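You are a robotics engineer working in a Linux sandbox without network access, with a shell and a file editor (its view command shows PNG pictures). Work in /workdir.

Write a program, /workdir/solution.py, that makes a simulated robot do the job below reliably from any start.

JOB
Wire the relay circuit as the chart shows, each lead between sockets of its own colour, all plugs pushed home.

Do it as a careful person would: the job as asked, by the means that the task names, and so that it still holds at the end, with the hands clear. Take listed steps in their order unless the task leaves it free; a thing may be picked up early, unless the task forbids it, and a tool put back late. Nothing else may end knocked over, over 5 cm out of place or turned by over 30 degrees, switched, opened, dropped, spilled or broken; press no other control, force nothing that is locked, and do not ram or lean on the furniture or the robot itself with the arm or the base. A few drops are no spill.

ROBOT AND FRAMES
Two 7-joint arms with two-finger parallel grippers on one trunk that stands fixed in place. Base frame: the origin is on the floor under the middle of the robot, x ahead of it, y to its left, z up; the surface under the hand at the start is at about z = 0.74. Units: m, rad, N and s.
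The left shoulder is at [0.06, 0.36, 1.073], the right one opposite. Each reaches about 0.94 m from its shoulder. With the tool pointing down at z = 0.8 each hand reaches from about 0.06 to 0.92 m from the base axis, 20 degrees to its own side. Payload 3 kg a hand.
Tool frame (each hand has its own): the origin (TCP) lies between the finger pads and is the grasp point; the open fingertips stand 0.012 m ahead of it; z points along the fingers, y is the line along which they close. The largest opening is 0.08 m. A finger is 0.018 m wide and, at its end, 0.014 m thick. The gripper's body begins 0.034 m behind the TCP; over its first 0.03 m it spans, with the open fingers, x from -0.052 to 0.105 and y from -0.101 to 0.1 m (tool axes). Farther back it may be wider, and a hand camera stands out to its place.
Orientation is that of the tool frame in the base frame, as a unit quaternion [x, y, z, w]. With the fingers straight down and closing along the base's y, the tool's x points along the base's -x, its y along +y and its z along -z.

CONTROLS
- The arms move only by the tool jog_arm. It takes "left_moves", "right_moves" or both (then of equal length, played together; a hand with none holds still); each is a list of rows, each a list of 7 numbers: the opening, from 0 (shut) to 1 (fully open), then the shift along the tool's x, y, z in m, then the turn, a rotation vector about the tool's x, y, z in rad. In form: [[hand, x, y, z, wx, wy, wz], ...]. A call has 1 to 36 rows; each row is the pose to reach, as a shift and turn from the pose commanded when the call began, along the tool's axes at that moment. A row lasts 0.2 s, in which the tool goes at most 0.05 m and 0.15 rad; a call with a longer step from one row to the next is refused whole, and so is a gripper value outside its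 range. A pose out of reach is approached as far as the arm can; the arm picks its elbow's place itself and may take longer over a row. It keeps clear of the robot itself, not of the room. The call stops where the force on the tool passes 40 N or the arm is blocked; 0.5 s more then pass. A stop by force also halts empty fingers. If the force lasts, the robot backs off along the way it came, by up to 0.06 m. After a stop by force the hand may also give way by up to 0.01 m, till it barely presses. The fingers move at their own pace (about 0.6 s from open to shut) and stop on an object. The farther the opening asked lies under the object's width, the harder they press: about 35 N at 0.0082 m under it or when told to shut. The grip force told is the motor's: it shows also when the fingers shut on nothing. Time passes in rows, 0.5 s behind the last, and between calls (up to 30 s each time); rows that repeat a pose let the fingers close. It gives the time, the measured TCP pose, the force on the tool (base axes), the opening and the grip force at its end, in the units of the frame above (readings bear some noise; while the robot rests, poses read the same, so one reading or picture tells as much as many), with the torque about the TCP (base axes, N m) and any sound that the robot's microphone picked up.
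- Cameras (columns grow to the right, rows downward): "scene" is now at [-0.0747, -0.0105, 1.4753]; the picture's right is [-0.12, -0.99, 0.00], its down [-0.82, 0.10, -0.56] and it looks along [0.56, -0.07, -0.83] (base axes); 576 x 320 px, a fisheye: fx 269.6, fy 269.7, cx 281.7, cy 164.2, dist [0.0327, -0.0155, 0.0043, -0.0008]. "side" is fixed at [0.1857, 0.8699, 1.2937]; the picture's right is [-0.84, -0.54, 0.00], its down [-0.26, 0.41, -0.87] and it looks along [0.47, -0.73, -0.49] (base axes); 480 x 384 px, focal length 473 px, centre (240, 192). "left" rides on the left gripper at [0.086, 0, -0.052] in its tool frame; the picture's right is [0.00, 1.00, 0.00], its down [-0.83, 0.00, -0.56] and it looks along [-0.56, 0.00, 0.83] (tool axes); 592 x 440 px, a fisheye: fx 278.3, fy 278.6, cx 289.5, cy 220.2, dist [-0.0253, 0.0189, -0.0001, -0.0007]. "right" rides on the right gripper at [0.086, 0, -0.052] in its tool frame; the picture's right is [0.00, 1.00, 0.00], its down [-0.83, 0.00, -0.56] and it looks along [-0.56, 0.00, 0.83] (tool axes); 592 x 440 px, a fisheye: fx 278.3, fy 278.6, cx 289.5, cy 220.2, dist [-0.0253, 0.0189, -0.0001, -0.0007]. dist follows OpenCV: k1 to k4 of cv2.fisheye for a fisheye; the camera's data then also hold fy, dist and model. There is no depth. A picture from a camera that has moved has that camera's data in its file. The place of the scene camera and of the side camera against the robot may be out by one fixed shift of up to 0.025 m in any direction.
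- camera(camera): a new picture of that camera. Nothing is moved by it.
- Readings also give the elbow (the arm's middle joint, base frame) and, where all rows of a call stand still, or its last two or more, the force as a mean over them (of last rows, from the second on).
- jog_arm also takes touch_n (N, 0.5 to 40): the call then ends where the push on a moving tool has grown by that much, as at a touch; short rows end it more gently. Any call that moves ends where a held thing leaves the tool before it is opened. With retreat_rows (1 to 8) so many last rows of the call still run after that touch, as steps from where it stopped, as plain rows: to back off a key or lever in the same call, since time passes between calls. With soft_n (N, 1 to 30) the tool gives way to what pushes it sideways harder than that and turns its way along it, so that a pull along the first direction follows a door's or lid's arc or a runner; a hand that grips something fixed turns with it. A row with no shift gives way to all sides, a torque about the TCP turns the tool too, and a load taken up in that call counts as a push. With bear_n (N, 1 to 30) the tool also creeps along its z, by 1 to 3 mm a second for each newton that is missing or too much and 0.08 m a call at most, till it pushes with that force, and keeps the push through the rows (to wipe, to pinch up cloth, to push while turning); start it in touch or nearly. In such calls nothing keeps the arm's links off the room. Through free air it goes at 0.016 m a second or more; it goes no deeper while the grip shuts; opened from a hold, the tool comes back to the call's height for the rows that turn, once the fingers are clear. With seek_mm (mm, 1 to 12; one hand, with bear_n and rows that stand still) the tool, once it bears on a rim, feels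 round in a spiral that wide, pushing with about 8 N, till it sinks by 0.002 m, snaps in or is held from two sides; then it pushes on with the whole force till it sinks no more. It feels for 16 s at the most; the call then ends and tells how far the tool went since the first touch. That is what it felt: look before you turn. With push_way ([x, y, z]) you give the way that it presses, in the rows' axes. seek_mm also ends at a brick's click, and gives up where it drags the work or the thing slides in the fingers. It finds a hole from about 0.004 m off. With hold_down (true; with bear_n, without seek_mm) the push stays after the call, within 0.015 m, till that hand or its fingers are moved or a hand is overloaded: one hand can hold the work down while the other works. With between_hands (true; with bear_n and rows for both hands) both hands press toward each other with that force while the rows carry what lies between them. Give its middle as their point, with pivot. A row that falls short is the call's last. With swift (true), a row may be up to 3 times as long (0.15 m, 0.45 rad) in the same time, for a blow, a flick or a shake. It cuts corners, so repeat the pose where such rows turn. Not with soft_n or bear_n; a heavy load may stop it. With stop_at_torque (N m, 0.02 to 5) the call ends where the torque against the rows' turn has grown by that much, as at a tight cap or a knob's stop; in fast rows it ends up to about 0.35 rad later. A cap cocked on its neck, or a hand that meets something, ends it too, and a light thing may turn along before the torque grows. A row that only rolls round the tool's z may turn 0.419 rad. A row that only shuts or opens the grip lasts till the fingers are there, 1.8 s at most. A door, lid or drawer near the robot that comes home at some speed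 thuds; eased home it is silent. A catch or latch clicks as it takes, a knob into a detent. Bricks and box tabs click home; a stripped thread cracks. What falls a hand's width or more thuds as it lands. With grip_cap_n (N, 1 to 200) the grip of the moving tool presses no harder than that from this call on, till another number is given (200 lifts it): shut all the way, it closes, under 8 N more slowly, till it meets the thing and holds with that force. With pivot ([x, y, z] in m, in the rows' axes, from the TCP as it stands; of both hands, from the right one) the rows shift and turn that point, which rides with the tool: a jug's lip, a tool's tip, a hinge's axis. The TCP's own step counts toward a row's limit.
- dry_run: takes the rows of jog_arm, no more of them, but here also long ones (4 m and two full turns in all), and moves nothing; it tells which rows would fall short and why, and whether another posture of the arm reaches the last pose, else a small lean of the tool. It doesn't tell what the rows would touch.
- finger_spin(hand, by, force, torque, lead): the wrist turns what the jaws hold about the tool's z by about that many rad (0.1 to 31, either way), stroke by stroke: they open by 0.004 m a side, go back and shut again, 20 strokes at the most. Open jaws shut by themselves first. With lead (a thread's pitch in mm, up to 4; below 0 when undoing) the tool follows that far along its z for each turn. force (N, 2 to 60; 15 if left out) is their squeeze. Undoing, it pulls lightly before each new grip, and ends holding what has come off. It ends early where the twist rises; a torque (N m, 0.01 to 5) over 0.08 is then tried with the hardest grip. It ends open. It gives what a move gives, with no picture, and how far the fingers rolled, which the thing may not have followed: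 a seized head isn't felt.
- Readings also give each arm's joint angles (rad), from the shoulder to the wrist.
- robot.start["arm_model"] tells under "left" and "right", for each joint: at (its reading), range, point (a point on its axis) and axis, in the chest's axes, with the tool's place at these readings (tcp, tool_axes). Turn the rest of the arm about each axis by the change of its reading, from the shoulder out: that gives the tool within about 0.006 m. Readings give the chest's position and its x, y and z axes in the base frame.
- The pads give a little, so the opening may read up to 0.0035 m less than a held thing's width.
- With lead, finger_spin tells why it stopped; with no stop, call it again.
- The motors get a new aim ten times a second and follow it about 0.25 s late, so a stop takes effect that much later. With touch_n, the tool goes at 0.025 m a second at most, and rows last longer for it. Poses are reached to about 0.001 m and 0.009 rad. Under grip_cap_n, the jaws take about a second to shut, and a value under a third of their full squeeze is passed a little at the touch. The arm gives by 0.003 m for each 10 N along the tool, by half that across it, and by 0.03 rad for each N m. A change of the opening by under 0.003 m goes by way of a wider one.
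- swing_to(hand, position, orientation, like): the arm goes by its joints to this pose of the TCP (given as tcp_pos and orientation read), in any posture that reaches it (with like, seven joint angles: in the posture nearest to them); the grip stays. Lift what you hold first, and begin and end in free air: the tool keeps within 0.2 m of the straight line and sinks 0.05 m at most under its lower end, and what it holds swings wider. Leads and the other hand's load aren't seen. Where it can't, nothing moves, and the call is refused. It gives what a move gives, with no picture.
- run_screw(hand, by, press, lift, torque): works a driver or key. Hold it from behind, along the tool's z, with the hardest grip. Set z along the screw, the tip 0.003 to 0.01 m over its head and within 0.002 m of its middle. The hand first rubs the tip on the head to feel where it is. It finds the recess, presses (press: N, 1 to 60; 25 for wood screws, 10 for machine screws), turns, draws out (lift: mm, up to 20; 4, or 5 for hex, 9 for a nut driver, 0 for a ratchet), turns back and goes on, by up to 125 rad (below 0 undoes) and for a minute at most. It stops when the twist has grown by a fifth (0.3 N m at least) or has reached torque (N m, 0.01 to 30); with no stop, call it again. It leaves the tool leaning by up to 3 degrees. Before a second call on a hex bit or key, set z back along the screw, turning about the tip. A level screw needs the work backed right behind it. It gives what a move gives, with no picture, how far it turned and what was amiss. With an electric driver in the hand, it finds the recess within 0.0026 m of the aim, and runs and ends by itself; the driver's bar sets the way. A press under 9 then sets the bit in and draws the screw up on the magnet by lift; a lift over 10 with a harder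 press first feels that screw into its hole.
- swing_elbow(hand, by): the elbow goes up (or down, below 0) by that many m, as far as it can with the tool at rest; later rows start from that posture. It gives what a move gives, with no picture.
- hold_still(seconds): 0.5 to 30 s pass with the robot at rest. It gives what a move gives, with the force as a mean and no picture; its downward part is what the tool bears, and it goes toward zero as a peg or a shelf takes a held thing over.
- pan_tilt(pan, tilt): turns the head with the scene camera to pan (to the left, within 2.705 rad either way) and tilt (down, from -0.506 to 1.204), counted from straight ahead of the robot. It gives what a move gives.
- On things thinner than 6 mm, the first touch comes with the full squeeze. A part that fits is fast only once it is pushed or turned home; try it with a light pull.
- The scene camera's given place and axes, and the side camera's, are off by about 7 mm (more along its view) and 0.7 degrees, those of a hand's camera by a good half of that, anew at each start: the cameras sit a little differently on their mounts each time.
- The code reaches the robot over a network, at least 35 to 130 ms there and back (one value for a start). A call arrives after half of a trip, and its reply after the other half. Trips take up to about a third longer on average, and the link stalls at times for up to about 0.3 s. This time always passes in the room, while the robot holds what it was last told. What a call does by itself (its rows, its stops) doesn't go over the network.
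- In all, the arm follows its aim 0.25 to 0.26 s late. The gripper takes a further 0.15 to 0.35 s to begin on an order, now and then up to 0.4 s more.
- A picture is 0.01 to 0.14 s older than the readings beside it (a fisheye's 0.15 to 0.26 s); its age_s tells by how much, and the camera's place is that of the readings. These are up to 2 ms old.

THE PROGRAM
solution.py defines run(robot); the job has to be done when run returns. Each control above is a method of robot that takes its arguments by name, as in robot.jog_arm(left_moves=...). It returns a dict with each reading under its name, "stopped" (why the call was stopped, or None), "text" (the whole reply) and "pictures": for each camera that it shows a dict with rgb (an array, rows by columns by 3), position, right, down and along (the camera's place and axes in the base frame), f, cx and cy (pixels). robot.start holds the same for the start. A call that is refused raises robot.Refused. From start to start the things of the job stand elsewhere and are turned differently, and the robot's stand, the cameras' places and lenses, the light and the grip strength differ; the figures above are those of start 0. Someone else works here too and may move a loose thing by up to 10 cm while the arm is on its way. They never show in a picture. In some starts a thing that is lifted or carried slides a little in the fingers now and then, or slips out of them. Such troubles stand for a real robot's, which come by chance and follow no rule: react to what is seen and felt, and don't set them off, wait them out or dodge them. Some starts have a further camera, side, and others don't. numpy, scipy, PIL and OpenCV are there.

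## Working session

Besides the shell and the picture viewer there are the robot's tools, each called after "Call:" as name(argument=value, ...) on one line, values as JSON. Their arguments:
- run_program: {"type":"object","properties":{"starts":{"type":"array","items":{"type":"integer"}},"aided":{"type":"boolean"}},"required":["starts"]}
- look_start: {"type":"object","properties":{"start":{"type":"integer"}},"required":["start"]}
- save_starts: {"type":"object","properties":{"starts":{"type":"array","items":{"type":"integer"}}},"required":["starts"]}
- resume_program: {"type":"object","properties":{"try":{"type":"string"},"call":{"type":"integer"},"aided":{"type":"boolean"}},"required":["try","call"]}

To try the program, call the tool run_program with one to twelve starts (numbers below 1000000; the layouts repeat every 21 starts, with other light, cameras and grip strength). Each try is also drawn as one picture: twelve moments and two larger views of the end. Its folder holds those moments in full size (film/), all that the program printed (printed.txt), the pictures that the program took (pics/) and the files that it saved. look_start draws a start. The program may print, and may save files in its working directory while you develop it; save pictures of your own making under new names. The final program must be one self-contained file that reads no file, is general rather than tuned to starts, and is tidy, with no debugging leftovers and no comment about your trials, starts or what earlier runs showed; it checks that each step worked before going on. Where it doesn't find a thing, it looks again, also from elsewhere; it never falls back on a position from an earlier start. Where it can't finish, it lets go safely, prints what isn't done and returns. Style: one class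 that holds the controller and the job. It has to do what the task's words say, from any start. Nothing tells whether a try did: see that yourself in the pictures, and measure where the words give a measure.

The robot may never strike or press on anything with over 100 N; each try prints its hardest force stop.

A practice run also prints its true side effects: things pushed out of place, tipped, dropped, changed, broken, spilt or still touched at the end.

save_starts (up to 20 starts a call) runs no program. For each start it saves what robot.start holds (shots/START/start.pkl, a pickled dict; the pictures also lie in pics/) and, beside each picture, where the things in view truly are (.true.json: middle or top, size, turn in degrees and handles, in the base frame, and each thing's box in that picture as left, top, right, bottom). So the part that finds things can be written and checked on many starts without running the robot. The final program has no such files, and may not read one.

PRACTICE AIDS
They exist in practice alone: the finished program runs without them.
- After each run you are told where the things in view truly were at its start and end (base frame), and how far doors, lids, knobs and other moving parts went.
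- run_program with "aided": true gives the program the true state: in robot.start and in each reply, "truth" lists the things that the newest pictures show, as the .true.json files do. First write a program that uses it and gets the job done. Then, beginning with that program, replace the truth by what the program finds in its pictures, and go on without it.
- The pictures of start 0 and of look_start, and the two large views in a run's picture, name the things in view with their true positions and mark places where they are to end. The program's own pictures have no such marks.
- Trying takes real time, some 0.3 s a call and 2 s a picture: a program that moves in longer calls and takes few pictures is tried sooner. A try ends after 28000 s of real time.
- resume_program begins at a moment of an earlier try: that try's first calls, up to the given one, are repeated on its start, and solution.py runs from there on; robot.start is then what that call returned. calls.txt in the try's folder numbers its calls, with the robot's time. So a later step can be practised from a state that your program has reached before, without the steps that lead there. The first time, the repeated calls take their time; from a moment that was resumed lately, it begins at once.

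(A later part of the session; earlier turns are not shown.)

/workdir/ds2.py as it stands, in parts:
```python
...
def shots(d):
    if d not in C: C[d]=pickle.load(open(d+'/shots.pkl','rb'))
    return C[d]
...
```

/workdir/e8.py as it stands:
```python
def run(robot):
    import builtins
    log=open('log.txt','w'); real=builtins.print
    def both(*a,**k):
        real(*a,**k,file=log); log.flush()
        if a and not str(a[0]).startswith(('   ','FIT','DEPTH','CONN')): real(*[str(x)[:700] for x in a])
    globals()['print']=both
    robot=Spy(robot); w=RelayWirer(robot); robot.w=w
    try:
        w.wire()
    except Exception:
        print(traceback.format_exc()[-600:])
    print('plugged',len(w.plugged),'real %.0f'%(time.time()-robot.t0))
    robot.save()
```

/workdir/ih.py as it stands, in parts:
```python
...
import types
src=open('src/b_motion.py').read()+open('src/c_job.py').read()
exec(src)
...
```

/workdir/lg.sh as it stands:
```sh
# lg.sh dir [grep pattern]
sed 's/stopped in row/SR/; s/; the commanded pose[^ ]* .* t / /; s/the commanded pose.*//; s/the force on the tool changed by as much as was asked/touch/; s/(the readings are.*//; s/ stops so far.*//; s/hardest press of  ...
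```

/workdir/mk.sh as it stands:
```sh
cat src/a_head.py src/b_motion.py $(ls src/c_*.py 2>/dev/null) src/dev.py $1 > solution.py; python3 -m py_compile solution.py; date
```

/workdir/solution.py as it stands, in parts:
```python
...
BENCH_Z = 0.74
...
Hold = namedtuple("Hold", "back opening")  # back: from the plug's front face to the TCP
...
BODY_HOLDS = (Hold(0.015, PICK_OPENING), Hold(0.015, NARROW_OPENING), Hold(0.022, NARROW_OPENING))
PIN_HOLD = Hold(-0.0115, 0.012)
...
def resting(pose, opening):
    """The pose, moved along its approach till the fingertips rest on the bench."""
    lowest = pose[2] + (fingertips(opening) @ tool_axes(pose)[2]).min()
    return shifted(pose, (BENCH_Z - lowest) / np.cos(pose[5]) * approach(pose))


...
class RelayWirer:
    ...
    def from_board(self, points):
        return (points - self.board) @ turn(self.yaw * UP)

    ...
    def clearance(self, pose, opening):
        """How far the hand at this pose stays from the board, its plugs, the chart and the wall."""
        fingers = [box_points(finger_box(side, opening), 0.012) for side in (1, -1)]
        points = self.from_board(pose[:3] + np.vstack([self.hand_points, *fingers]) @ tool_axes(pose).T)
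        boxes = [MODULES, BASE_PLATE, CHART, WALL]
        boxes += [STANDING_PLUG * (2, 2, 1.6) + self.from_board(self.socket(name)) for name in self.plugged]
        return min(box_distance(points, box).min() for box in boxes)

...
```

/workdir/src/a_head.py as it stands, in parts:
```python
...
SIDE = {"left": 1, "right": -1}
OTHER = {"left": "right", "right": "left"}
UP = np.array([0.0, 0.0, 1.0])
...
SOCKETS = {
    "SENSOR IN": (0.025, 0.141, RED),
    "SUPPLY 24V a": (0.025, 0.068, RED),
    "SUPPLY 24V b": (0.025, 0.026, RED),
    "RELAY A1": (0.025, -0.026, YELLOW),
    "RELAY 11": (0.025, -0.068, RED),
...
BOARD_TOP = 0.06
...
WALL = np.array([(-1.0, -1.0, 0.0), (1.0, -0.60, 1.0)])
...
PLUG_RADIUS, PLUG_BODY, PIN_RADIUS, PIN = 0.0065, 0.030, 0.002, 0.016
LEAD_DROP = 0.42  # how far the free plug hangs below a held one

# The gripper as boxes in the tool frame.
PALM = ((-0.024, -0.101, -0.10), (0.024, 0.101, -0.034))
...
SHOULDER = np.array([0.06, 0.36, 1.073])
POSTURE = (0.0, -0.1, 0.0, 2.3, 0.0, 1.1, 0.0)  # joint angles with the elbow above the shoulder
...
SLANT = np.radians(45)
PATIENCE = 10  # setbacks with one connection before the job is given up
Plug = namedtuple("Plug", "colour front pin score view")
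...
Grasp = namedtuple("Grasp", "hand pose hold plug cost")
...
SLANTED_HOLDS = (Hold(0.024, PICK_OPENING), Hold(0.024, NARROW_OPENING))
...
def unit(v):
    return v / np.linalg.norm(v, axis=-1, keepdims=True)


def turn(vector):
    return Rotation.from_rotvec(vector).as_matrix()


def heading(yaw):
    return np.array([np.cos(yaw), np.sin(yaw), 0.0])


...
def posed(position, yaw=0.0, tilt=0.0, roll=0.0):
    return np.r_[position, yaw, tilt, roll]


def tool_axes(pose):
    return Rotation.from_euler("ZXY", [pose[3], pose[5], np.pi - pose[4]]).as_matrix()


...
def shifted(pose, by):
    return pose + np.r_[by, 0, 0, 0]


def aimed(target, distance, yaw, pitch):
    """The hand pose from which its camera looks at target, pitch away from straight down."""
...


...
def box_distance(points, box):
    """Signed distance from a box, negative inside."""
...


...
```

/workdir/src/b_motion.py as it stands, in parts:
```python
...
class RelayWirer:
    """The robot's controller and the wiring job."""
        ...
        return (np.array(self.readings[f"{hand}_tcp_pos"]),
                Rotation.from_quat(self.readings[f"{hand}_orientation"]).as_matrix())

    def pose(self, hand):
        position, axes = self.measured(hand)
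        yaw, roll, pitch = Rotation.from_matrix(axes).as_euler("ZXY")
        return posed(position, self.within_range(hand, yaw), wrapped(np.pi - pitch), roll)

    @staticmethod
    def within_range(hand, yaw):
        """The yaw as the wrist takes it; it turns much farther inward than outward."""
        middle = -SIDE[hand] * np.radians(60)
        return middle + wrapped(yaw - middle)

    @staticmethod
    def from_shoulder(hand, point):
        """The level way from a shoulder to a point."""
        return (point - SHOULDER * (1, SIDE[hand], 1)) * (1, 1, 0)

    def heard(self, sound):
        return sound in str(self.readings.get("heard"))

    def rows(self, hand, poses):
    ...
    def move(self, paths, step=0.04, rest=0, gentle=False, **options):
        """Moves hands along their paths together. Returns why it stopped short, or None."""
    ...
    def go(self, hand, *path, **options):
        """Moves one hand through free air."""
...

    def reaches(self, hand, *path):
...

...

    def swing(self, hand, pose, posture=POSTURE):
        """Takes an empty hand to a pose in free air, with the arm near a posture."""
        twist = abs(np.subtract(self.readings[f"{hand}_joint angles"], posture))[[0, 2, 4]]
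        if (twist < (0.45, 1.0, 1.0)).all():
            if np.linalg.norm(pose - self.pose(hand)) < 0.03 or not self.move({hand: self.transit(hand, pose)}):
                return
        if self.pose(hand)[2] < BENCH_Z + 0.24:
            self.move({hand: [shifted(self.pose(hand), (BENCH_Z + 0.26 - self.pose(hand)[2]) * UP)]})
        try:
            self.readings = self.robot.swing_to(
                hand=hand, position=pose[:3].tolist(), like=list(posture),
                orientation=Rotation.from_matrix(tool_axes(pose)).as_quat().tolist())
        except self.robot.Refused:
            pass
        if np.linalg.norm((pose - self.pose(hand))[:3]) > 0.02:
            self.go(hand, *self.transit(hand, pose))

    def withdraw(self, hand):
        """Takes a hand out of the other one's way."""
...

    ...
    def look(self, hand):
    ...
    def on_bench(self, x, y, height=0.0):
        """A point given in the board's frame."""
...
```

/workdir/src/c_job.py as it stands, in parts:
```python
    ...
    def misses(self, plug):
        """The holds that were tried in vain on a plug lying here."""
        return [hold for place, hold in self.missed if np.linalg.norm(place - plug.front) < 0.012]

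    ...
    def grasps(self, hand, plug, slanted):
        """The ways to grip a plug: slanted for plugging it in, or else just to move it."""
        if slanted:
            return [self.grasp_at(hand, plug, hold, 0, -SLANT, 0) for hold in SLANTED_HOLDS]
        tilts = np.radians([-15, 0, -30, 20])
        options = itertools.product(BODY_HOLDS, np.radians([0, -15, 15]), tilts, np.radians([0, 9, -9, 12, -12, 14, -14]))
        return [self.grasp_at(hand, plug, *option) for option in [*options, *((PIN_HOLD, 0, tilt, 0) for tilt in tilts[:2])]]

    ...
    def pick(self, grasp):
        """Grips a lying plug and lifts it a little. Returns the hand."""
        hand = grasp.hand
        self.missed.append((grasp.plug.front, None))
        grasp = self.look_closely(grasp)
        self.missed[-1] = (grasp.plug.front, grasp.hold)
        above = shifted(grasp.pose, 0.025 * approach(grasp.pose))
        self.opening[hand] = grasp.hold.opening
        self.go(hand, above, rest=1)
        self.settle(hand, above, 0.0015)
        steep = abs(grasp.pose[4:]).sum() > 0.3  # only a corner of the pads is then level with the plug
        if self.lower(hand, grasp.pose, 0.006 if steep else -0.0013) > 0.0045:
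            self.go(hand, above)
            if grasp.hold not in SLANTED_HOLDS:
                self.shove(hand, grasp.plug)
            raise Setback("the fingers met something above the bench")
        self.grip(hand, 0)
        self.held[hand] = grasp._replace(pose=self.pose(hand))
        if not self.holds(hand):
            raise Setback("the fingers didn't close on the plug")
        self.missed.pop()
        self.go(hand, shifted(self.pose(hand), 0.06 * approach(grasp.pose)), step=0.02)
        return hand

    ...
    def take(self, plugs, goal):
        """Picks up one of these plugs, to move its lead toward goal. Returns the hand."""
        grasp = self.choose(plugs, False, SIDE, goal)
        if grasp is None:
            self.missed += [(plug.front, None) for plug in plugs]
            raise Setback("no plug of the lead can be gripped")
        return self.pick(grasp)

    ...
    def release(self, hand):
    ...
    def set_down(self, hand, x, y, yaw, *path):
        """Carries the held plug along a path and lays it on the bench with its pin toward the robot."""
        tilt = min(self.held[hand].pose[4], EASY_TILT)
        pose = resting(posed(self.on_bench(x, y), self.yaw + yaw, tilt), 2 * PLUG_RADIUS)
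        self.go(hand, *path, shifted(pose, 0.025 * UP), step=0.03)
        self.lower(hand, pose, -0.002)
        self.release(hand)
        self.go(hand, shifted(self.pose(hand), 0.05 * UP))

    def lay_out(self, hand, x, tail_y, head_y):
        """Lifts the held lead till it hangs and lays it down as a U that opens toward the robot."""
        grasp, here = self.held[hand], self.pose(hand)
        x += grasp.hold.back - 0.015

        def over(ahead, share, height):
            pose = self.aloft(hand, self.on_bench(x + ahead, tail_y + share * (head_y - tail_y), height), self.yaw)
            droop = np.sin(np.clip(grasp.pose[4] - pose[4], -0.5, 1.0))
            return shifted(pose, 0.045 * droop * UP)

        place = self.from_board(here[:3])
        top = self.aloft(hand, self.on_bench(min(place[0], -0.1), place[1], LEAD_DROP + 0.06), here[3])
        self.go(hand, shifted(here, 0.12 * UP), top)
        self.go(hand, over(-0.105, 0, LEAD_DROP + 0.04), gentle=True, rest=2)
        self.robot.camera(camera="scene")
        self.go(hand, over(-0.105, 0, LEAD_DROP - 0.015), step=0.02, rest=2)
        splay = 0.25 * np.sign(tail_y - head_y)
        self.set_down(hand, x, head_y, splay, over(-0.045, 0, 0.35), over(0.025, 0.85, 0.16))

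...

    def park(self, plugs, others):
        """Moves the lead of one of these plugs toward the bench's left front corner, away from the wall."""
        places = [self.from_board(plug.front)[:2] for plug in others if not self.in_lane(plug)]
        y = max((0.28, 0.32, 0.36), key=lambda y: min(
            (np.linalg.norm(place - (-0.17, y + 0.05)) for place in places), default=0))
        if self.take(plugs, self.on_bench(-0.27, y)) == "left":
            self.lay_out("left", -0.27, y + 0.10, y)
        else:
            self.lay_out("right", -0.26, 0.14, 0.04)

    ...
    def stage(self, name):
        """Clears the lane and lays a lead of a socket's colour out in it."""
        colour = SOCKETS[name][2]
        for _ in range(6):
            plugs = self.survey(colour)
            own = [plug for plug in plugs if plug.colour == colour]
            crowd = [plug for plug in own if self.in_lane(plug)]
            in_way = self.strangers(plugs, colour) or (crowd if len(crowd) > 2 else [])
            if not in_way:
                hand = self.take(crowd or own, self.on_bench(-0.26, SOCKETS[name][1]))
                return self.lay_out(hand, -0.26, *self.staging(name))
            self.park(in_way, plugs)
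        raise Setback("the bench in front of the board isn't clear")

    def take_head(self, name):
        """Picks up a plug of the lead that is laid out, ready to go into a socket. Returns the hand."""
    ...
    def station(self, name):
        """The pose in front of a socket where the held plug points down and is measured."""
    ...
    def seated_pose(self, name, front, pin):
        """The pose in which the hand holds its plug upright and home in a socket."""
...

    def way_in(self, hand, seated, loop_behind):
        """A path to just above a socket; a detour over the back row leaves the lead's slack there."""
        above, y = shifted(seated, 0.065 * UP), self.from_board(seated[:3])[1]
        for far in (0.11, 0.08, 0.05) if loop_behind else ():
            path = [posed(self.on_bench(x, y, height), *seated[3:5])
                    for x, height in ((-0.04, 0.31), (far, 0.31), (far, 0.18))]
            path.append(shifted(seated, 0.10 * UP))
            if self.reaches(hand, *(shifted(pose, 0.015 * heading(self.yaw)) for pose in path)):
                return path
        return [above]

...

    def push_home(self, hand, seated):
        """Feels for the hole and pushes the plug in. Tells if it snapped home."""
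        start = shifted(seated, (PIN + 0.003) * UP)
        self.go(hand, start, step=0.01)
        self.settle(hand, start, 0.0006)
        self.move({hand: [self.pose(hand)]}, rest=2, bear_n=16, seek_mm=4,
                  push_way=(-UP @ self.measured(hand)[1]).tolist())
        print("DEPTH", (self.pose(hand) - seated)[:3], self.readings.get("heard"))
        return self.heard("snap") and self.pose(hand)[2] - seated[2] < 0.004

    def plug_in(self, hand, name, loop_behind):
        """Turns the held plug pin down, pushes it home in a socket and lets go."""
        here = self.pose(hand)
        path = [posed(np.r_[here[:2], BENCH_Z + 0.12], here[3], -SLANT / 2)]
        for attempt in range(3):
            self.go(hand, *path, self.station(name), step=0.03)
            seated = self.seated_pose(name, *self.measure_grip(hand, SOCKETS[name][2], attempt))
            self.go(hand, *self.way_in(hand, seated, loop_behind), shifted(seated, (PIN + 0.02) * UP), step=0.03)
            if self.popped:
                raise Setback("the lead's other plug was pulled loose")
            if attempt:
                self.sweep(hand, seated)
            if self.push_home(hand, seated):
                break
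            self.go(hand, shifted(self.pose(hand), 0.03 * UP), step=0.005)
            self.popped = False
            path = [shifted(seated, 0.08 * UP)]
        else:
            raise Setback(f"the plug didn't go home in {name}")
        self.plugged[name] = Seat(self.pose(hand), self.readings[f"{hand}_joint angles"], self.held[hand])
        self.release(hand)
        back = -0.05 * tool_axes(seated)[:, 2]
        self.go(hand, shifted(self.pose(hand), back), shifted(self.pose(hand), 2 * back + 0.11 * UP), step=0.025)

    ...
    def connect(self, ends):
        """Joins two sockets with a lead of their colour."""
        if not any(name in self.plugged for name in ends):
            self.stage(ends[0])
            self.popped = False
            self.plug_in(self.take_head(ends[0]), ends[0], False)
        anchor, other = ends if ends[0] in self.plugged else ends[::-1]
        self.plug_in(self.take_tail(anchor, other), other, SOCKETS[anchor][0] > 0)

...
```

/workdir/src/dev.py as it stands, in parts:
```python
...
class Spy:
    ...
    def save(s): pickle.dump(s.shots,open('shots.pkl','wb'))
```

```bash
cd /workdir && cat > rs.py <<'E'
# rs.py dir shot body.py -> experiment solution with the state of that shot
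import sys,pickle,numpy as np,os
d,i,body=sys.argv[1],int(sys.argv[2]),sys.argv[3]
s=pickle.load(open(f'runs/{d}/shots.pkl','rb'))[i]; st=s['state']
L=lambda a: np.asarray(a).tolist()
code=f'''
def run(robot):
    robot=Spy(robot); w=RelayWirer(robot); robot.w=w
    import builtins
    log=open('log.txt','w'); real=builtins.print
    def both(*a,**k):
        real(*a,**k,file=log); log.flush()
        if a and not str(a[0]).startswith(('   ',)): real(*[str(x)[:500] for x in a])
    globals()['print']=both
    w.board=np.array({L(st['board'])}); w.yaw={float(st['yaw'])}
    w.mount={{h:np.array(m) for h,m in { {h:L(m) for h,m in st['mount'].items()} }.items()}}
    w.plugged={ {k:None for k in st['plugged']} }; w.opening={ {h:float(o) for h,o in st['opening'].items()} }
    for h,fp in { {h:(None if v is None else [L(v[0]),L(v[1])]) for h,v in st['held'].items()} }.items():
        if fp:
            p=posed([0,0,0],0,-SLANT); A=tool_axes(p)
            w.held[h]=Grasp(h,p,SLANTED_HOLDS[0],Plug(0,A@fp[0],A@fp[1],1,None),0)
    try:
        body(w)
    except Exception:
        print(traceback.format_exc()[-700:])
    robot.save()
'''
open('x.py','w').write(open(body).read()+code)
os.system('sh mk.sh x.py'); print('n',s['n'])
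E
cat > b1.py <<'E'
def body(w):
    hand='left'; name='RELAY A2'
    front=np.array([0.0108,0,0.0233]); a=np.radians(35.7); pin=np.array([np.sin(a),0,np.cos(a)])
    seated=w.seated_pose(name,front,pin)
    low=shifted(seated,(PIN+0.002)*UP)
    def at(x,y): return shifted(low,[x,y,0])
    w.go(hand,shifted(seated,0.065*UP),shifted(seated,(PIN+0.02)*UP),step=0.03)
    w.go(hand,low,step=0.01)
    for side in (1,-1):
        print('stop',w.move({hand:[at(-0.027,side*0.018),at(-0.027,side*0.05)]},step=0.01,touch_n=4))
        w.look(hand)
        print('stop',w.move({hand:[at(-0.027,side*0.018),at(0,0)]},step=0.01,touch_n=4))
    w.go(hand,shifted(seated,0.065*UP),w.station(name),step=0.03,rest=2); w.look(hand)
    w.go(hand,shifted(seated,0.065*UP),shifted(seated,(PIN+0.02)*UP),step=0.03)
    print('home',w.push_home(hand,seated))
E
python3 rs.py 011_start2 109 b1.py; sed -n 470,476p runs/011_start2/calls.txt | cut -c1-100
```

```text
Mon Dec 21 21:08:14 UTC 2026
n 472
470 769.0 s camera
471 769.1 s camera
472 773.9 s jog_arm
473 775.2 s jog_arm
474 776.4 s jog_arm
475 777.2 s jog_arm
476 778.1 s jog_arm
```

Call:
resume_program(try="runs/011_start2", call=473)

```text
start 2: the program ran to its end; ended at 801 s after 1 calls; force stops 5, the hardest at 40 N; side effects: none; picture: runs/012_start2/film.png
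truly, at the start (base frame, m): red lead middle [0.725, 0.545, 0.743]; red plug middle [0.614, 0.49, 0.746], turned 125.0 degrees; red plug middle [0.636, 0.459, 0.746], turned 125.0 degrees; yellow lead middle [0.627, 0.244, 0.743]; yellow plug middle [0.518, 0.261, 0.746], turned 67.0 degrees; yellow plug middle [0.503, 0.226, 0.746], turned 67.0 degrees; blue lead middle [0.557, 0.208, 0.745]; blue plug middle [0.457, 0.151, 0.746], turned 113.0 degrees; blue plug middle [0.472, 0.116, 0.746], turned 113.0 degrees; red lead middle [0.7, -0.244, 0.743]; red plug middle [0.581, -0.208, 0.746], turned 82.0 degrees; red plug middle [0.577, -0.246, 0.746], turned 82.0 degrees; yellow lead middle [0.802, -0.325, 0.743]; yellow plug middle [0.681, -0.312, 0.747], turned -101.0 degrees; yellow plug middle [0.685, -0.344, 0.749], turned -72.0 degrees; blue lead middle [0.684, -0.351, 0.743]
truly, at the end (base frame, m): red lead middle [0.604, -0.123, 0.792]; red plug middle [0.671, -0.048, 0.812], turned 91.0 degrees; red plug middle [0.442, -0.075, 0.747], turned 68.0 degrees; yellow lead middle [0.592, 0.024, 0.792]; yellow plug middle [0.671, -0.006, 0.812], turned 103.0 degrees; yellow plug middle [0.424, -0.037, 0.747], turned -47.0 degrees; blue lead middle [0.45, 0.441, 0.745]; blue plug middle [0.347, 0.408, 0.747], turned 115.0 degrees; blue plug middle [0.335, 0.488, 0.747], turned 43.0 degrees; red lead middle [0.742, 0.132, 0.84]; red plug middle [0.671, 0.161, 0.812], turned 72.0 degrees; red plug middle [0.671, 0.088, 0.812], turned 102.0 degrees; yellow lead middle [0.599, -0.051, 0.807]; yellow plug middle [0.671, -0.121, 0.812], turned -83.0 degrees; yellow plug middle [0.435, -0.1, 0.747], turned -72.0 degrees; blue lead middle [0.414, -0.097, 0.759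]
Traceback (most recent call last):
  File "solution.py", line 1219, in run
    body(w)
    ~~~~^^^
  File "solution.py", line 1193, in body
    w.go(hand,shifted(seated,0.065*UP),shifted(seated,(PIN+0.02)*UP),step=0.03)
    ~~~~^^^^^^^^^^^^^^^^^^^^^^^^^^^^^^^^^^^^^^^^^^^^^^^^^^^^^^^^^^^^^^^^^^^^^^^
  File "solution.py", line 511, in go
    raise Setback(f"a plug slipped out of the {hand} hand")
<run_path>.Setback: a plug slipped out of the left hand
```

```bash
cd /workdir && sh mk.sh e8.py >/dev/null && cat > gc.py <<'E'
import json,glob,pickle,numpy as np,itertools,sys
from solution import *
YB={0:.07,12:.07,15:.07,16:.07,1:.02,2:.02,3:.02,14:.02,4:-.03,5:-.03,7:-.03,8:-.03,13:-.03,6:-.08,9:-.08,10:-.08,11:-.08}
B=pickle.load(open('boards.pkl','rb'))
class R: start={}
w=RelayWirer(R)
def best(plug,opts):
    out=-1
    for hold,skew,tilt,roll in opts:
        yaw=np.arctan2(-plug.pin[1],-plug.pin[0])+np.radians(skew)
        pose=resting(posed(plug.front-hold.back*plug.pin,yaw,np.radians(tilt),np.radians(roll)),hold.opening)
        out=max(out,w.clearance(pose,hold.opening))
        if out>0.02: break
    return out
base=list(itertools.product(BODY_HOLDS,[0,-15,15],[-15,0,-30,20],[0,9,-9,14,-14]))+[(PIN_HOLD,0,-15,0),(PIN_HOLD,0,0,0)]
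ext=list(itertools.product([Hold(0.012,0.034)],[30,-30],[-15,0,20],[0,9,-9]))
ext2=list(itertools.product([Hold(0.007,0.021)],[0,15,-15],[0,20],[0,9,-9,14,-14]))
ext3=list(itertools.product([PIN_HOLD],[0,20,-20],[0,20],[0]))
for st in range(21):
    P={}
    for f in glob.glob(f'shots/{st}/pics/*.true.json'):
        t=json.load(open(f)); t=[v for v in t.values() if isinstance(v,list)][0]
        for o in t:
            if 'plug' in o['name']: P[tuple(o['centre'])]=o
    b=B[st]; w.board=np.r_[np.ravel(b[0])[:2] if not np.isscalar(b[0]) else b[:2],BENCH_Z]
    for c,o in P.items():
        a=np.radians(o['yaw']+90); pin=np.array([np.cos(a),np.sin(a),0]); 
        if pin[0]>0: pin=-pin
        plug=Plug(0,np.array(c)+0.012*pin,pin,1,None)
        v=best(plug,base)
        if v<0.012: print(st,o['name'],w.from_board(np.array(c))[:2].round(3),o['yaw'],'base %.1f skew30 %.1f front %.1f pin %.1f'%tuple(1000*x for x in (v,best(plug,ext),best(plug,ext2),best(plug,ext3))))
E
python3 -c "
import pickle;B=pickle.load(open('boards.pkl','rb'));print(type(B),B[0])"; python3 gc.py
```

```text
<class 'dict'> (np.float64(11.908727050310494), array([0.64964978, 0.07346613]), np.float64(0.006400670211815201))Traceback (most recent call last):
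    return a.ndim
           ^^^^^^
AttributeError: 'tuple' object has no attribute 'ndim'

During handling of the above exception, another exception occurred:

Traceback (most recent call last):
  File "/workdir/gc.py", line 25, in <module>
    b=B[st]; w.board=np.r_[np.ravel(b[0])[:2] if not np.isscalar(b[0]) else b[:2],BENCH_Z]
                     ~~~~~^^^^^^^^^^^^^^^^^^^^^^^^^^^^^^^^^^^^^^^^^^^^^^^^^^^^^^^^^^^^^^^^
ValueError: setting an array element with a sequence. The requested array has an inhomogeneous shape after 1 dimensions. The detected shape was (2,) + inhomogeneous part.
```

```bash
cd /workdir && mv gc.py gcl.py && sed -i 's/    b=B\[st\]; w.board=.*/    b=B[st][1]-0.003; w.board=np.r_[[0.646,0.696,0.746][int(round((b[0]-0.646)\/0.05))],-0.08+0.05*round((b[1]+0.08)\/0.05),BENCH_Z]; print("layout",st,w.board[:2].round(3),len(P))/' gcl.py && python3 gcl.py | tr '\n' ';' | sed 's/;layout/\nlayout/g' | cut -c1-400
```

```text
layout 0 [0.646 0.07 ] 10
layout 1 [0.646 0.02 ] 10;1 red plug [-0.096 -0.206] 62.0 base 1.2 skew30 8.0 front 8.3 pin 23.5
layout 2 [0.646 0.02 ] 10;2 red plug [-0.065 -0.228] 82.0 base 11.7 skew30 2.6 front 10.6 pin 9.8
layout 3 [0.696 0.02 ] 10
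layout 4 [ 0.646 -0.03 ] 10
layout 5 [ 0.646 -0.03 ] 10;5 blue plug [0.038 0.247] 75.0 base 8.6 skew30 6.0 front 9.2 pin -8.8;5 red plug [ 0.05  -0.224] 102.0 base 3.9 skew30 -2.4 front 3.5 pin -14.0;5 red plug [ 0.058 -0.261] 102.0 base 11.8 skew30 11.4 front 12.1 pin -8.8
layout 6 [ 0.646 -0.08 ] 10;6 red plug [ 0.034 -0.229] 80.0 base 4.6 skew30 1.2 front 3.5 pin -14.0
layout 7 [ 0.646 -0.03 ] 10;7 yellow plug [0.079 0.248] 97.0 base 9.0 skew30 0.5 front 7.3 pin -14.0
layout 8 [ 0.646 -0.03 ] 10;8 blue plug [0.037 0.258] 96.0 base 11.7 skew30 7.4 front 9.6 pin -14.0;8 blue plug [0.041 0.221] 96.0 base 2.3 skew30 -3.2 front 0.6 pin -14.0;8 red plug [-0.025 -0.228] 93.0 base 5.6 skew30 3.1 front 5.7 pin -2.3
layout 9 [ 0.646 -0.08 ] 10
layout 10 [ 0.646 -0.08 ] 10
layout 11 [ 0.646 -0.08 ] 10
layout 12 [0.646 0.07 ] 10
layout 13 [ 0.646 -0.03 ] 10;13 blue plug [-0.002  0.256] 93.0 base 10.1 skew30 3.5 front 9.4 pin -8.6;13 blue plug [0.    0.218] 93.0 base 0.6 skew30 -4.2 front 0.5 pin -11.1;13 red plug [ 0.037 -0.25 ] 85.0 base 9.9 skew30 4.4 front 9.0 pin -14.0
layout 14 [0.746 0.02 ] 10
layout 15 [0.646 0.07 ] 10
layout 16 [0.646 0.07 ] 10
layout 17 [ 0.646 -0.08 ] 10;17 blue plug [0.011 0.233] 91.0 base 5.1 skew30 -1.2 front 4.4 pin -12.1
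layout 18 [0.696 0.02 ] 10
layout 19 [ 0.696 -0.03 ] 10;19 blue plug [-0.044  0.223] 89.0 base 5.0 skew30 -2.0 front 5.4 pin 7.2
layout 20 [ 0.646 -0.03 ] 10;
```

```bash
cd /workdir && for s in 0 2 3 10 14; do echo == $s; sh lg.sh runs/011_start$s . 150 | grep -A4 "^FIT" | grep -E "plug_in|dry" | awk '{print $1,$2,$4,$5,$6,$7,$8,$9,$10}' | cut -c1-75 | head -9 | tr '\n' '|'; echo; done; grep -c dry runs/011_start*/log.txt
```

```text
== 0
[58] plug_in L6 [0.669, 0.0014, 0.8667] F[-0.6, 0.1, -0.4]|[83] plug_in R22 [0.6627, 0.096, 0.8579] F[0.4, 0.9, -1.0]|[132] plug_in L6 [0.6649, 0.1383, 0.8623] F[0.4, 0.4, 0.0]|[152] plug_in L23 [0.6629, 0.2072, 0.8596] F[0.3, 0.8, -0.7]|[198] plug_in L6 [0.6675, 0.0456, 0.8649] F[-0.9, 0.0, 0.3]|[219] plug_in L24 [0.6118, 0.2107, 0.8598] F[-0.1, 0.5, -0.1]|[270] plug_in L6 [0.6657, -0.0747, 0.8639] F[0.5, 0.7, -0.3]|[293] plug_in R23 [0.6114, 0.0024, 0.8623] F[-0.3, 0.1, -0.6]|[342] plug_in L4 [0.6189, -0.0712, 0.8652] F[-0.2, -0.1, -0.1]|
== 2
[101] plug_in L6 [0.6657, -0.0483, 0.8618] F[-0.4, -0.5, 0.1]|[123] plug_in L23 [0.6604, 0.0468, 0.8588] F[0.2, 0.1, -0.1]|[173] plug_in R6 [0.6645, 0.0893, 0.8602] F[0.0, 0.2, -0.5]|[194] plug_in L23 [0.6627, 0.1625, 0.8597] F[0.0, 0.1, -0.8]|[241] plug_in L6 [0.6655, -0.0063, 0.8585] F[0.4, 1.0, -0.4]|[263] plug_in L24 [0.6108, 0.1608, 0.858] F[-0.4, 0.3, -1.2]|[312] plug_in R6 [0.6636, -0.1224, 0.8586] F[-0.1, 0.5, -0.5]|[333] plug_in R24 [0.614, -0.0482, 0.8574] F[-0.7, -0.1, -1.2]|[379] plug_in R4 [0.6142, -0.1227, 0.8597] F[-0.1, -0.4, 0.9]|
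== 3
[78] plug_in L6 [0.7128, -0.0479, 0.8596] F[0.7, 0.2, -0.8]|[112] plug_in R22 [0.7115, 0.0468, 0.8631] F[-1.4, -0.4, 0.9]|[158] plug_in R6 [0.7122, 0.0886, 0.8613] F[-0.1, 0.3, -1.0]|[186] plug_in L22 [0.7112, 0.1611, 0.8607] F[-0.7, 0.5, -0.2]|[231] plug_in L6 [0.7138, -0.0059, 0.8619] F[0.5, 0.0, 0.7]|[253] plug_in L23 [0.6622, 0.1614, 0.855] F[0.2, -0.7, 0.0]|[263] shot right look_from/plug_in     |[267] plug_in L23 [0.6616, 0.1605, 0.8552] F[0.0, -0.9, -0.8]|[315] plug_in R6 [0.7155, -0.1207, 0.8618] F[-0.2, 0.4, 0.5]|
== 10
[57] plug_in R6 [0.6605, -0.1482, 0.8611] F[-0.2, -0.6, -0.2]|[94] plug_in R22 [0.661, -0.0533, 0.857] F[0.0, -0.6, 0.1]|[143] plug_in R6 [0.6633, -0.0126, 0.862] F[0.2, 0.1, 0.6]|[200] plug_in R24 [0.6634, 0.0637, 0.8644] F[-0.1, 0.1, 0.0]|[250] plug_in L6 [0.6648, -0.1087, 0.8616] F[-0.6, -0.1, -0.1]|[272] plug_in R24 [0.6113, 0.0625, 0.8572] F[0.7, -0.4, 0.1]|[319] plug_in R6 [0.6612, -0.2174, 0.8606] F[0.3, -0.1, -0.2]|[354] plug_in R24 [0.6145, -0.1512, 0.8591] F[-0.2, -0.5, 0.5]|[403] plug_in R4 [0.6122, -0.2199, 0.8599] F[0.5, 1.1, -0.3]|
== 14
[121] plug_in L6 [0.7648, -0.043, 0.8582] F[-0.3, 0.2, 0.4]|[146] plug_in R23 [0.7625, 0.0472, 0.8575] F[0.4, -0.8, -0.3]|[198] plug_in R6 [0.7664, 0.0917, 0.8591] F[0.3, 1.0, 0.6]|[220] shot right look_from/plug_in     |[223] plug_in L22 [0.7667, 0.1625, 0.8615] F[0.0, -1.3, 0.3]|[272] plug_in L6 [0.7657, -0.0065, 0.8603] F[0.5, -0.2, -0.3]|[298] plug_in L23 [0.7146, 0.1627, 0.857] F[0.3, 1.2, -0.3]|[346] plug_in L6 [0.7641, -0.1191, 0.8609] F[0.4, 0.3, -0.9]|[371] plug_in R23 [0.7121, -0.0475, 0.8574] F[0.2, -0.4, 0.6]|
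runs/011_start0/log.txt:2
runs/011_start1/log.txt:0
runs/011_start10/log.txt:0
runs/011_start14/log.txt:0
runs/011_start2/log.txt:0
runs/011_start3/log.txt:0
runs/011_start6/log.txt:4
runs/011_start7/log.txt:4
```

```bash
cd /workdir && mkdir -p old/v2 && cp src/*.py old/v2/ && python3 - <<'E'
import re
def sub(f,a,b):
    s=open(f).read(); assert s.count(a)==1,(f,a,s.count(a)); open(f,'w').write(s.replace(a,b))
c='src/c_job.py'; m='src/b_motion.py'
# misses carry their plug
sub(c,'''[hold for place, hold in self.missed if np.linalg.norm(place - plug.front) < 0.012]''',
      '''[hold for other, hold in self.missed if np.linalg.norm(other.front - plug.front) < 0.012]''')
sub(c,'self.missed.append((grasp.plug.front, None))','self.missed.append((grasp.plug, None))')
sub(c,'self.missed[-1] = (grasp.plug.front, grasp.hold)','self.missed[-1] = (grasp.plug, grasp.hold)')
sub(c,'self.missed += [(plug.front, None) for plug in plugs]','self.missed += [(plug, None) for plug in plugs]')
sub(c,'''        x += grasp.hold.back - 0.015
''','''        x += grasp.hold.back - 0.015
        self.missed = [miss for miss in self.missed if miss[0].colour != grasp.plug.colour]
''')
sub(c,'''        self.robot.camera(camera="scene")
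''','')
sub(c,'''*((PIN_HOLD, 0, tilt, 0) for tilt in tilts[:2])]]''','''*((PIN_HOLD, 0, tilt, 0) for tilt in tilts if tilt > -0.3)]]''')
sub(c,'''    def park(self, plugs, others):''','''    @staticmethod
    def with_partners(chosen, plugs):
        """The chosen plugs and the ones of their colour that lie right beside them."""
        return [plug for plug in plugs if any(
            plug.colour == other.colour and np.linalg.norm(plug.front - other.front) < 0.06 for other in chosen)]

    def park(self, plugs, others):''')
sub(c,'hand = self.take(crowd or own,','hand = self.take(self.with_partners(crowd, plugs) or own,')
sub(c,'self.park(in_way, plugs)','self.park(self.with_partners(in_way, plugs), plugs)')
s=open(c).read()
a=s.index('    def way_in('); b=s.index('    def push_home(')
s=s[:a]+'''    def drape(self, hand, seated, anchor):
        """Draws a lead that stands in anchor nearly taut behind the back row, so its slack falls there."""
        side, (x, y), goal = SIDE[hand], SOCKETS[anchor][:2], self.from_board(seated[:3])[1]
        top = np.array([x, y, BOARD_TOP + 0.025])

        def taut(*way):
            return top + SPAN * unit(np.array(way))

        for far in (0.12, 0.09, 0.06):
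            if VARIANT == 0:
                places = [taut(-0.06, (goal - y) / 3, 0.3), taut(far - x, side * 0.03, 0.28), (far, (y + goal) / 2 + side * 0.02, 0.20)]
            else:
                places = [taut(-0.06, (goal - y) / 3, 0.3), taut(far - x, side * 0.10, 0.26),
                          taut(far - x, side * 0.26, 0.14), (far, goal + side * 0.03, 0.21)]
            path = [posed(self.on_bench(*place), *seated[3:5]) for place in places]
            if self.reaches(hand, *(shifted(pose, 0.015 * heading(self.yaw)) for pose in path)):
                print("DRAPE", VARIANT, hand, anchor, far)
                for pose in path + [shifted(seated, 0.10 * UP)]:
                    self.go(hand, pose, step=0.03)
                    self.look(OTHER[hand])
                    self.tuck(hand)
                return

    def sweep(self, hand, seated):
        """Clears a socket of cables by ploughing outward from it, with the pin just above the board."""
        def near(x, y):
            return shifted(seated, turn(self.yaw * UP) @ [x, y, PIN + 0.002])

        self.go(hand, near(0, 0), step=0.01)
        for furrow in ([(-0.027, 0.012), (-0.027, 0.045)], [(-0.027, -0.012), (-0.027, -0.045)], [(0.02, 0)]):
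            self.move({hand: [near(*point) for point in furrow]}, step=0.005, touch_n=4)
            self.go(hand, *(near(*point) for point in furrow[:-1]), near(0, 0), step=0.012)

'''+s[b:]
open(c,'w').write(s)
sub(c,'def plug_in(self, hand, name, loop_behind):','def plug_in(self, hand, name, anchor=None):')
sub(c,'''            self.go(hand, *self.way_in(hand, seated, loop_behind), shifted(seated, (PIN + 0.02) * UP), step=0.03)
''','''            if anchor:
                self.move({OTHER[hand]: [aimed(self.on_bench(0.03, -0.03 * SIDE[hand], 0.15), 0.42, SIDE[hand] * np.radians(65), np.radians(58))]})
                self.drape(hand, seated, anchor)
                self.withdraw(OTHER[hand])
            self.go(hand, shifted(seated, 0.065 * UP), shifted(seated, (PIN + 0.02) * UP), step=0.03)
''')
sub(c,'''            self.go(hand, *path, self.station(name), step=0.03)
''','''            self.go(hand, *path, self.station(name), step=0.03)
            self.tuck(hand)
''')
sub(c,'''        self.release(hand)
        back = -0.05 * tool_axes(seated)[:, 2]
        self.go(hand, shifted(self.pose(hand), back), shifted(self.pose(hand), 2 * back + 0.11 * UP), step=0.025)
''','''        self.release(hand)
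        back = -0.05 * tool_axes(seated)[:, 2]
        self.go(hand, shifted(self.pose(hand), back), step=0.025)
        self.tuck(hand)
        self.go(hand, shifted(self.pose(hand), back + 0.11 * UP), step=0.025)
''')
sub(c,'self.plug_in(self.take_head(ends[0]), ends[0], False)','self.plug_in(self.take_head(ends[0]), ends[0])')
sub(c,'other, SOCKETS[anchor][0] > 0)','other, anchor)')
sub(m,'''    def swing(self, hand, pose, posture=POSTURE):''','''    def tuck(self, hand):
        """Raises the right elbow where it has strayed toward the wall."""
        elbow = np.array(self.readings[f"{hand}_elbow"])
        if elbow[1] < -SHOULDER[1] - 0.01 and box_distance(self.from_board(elbow), WALL) < 0.22:
            with suppress(self.robot.Refused):
                self.readings = self.robot.swing_elbow(hand=hand, by=0.1)

    def swing(self, hand, pose, posture=POSTURE):''')
sub(m,'''        if (twist < (0.45, 1.0, 1.0)).all():
''','''        if (twist < (0.45, 1.0, 1.0)).all() and abs(pose - self.pose(hand))[1] < 0.25:
''')
sub('src/a_head.py','''LEAD_DROP = 0.42  # how far the free plug hangs below a held one
''','''LEAD_DROP = 0.42  # how far the free plug hangs below a held one
SPAN = 0.32  # between the two plugs of a lead that is nearly taut
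''')
sub('e8.py',"    robot=Spy(robot);","    globals().update(PATIENCE=4,VARIANT=int(abs(robot.start['left_tcp_pos'][0])*1e4)%2)\n    robot=Spy(robot);")
sub('e8.py',"'CONN')","'CONN','DRAPE')")
E
sh mk.sh e8.py; python3 - <<'E'
import pickle
for s in range(21):
    r=pickle.load(open(f'/workdir/shots/{s}/start.pkl','rb')); print(s,int(abs(r['left_tcp_pos'][0])*1e4)%2,end=' | ')
E
```

```text
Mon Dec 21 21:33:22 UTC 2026
0 0 | 1 0 | 2 1 | 3 1 | 4 0 | 5 1 | 6 0 | 7 1 | 8 1 | 9 1 | 10 1 | 11 1 | 12 1 | 13 0 | 14 1 | 15 1 | 16 0 | 17 0 | 18 1 | 19 0 | 20 1 | 
```

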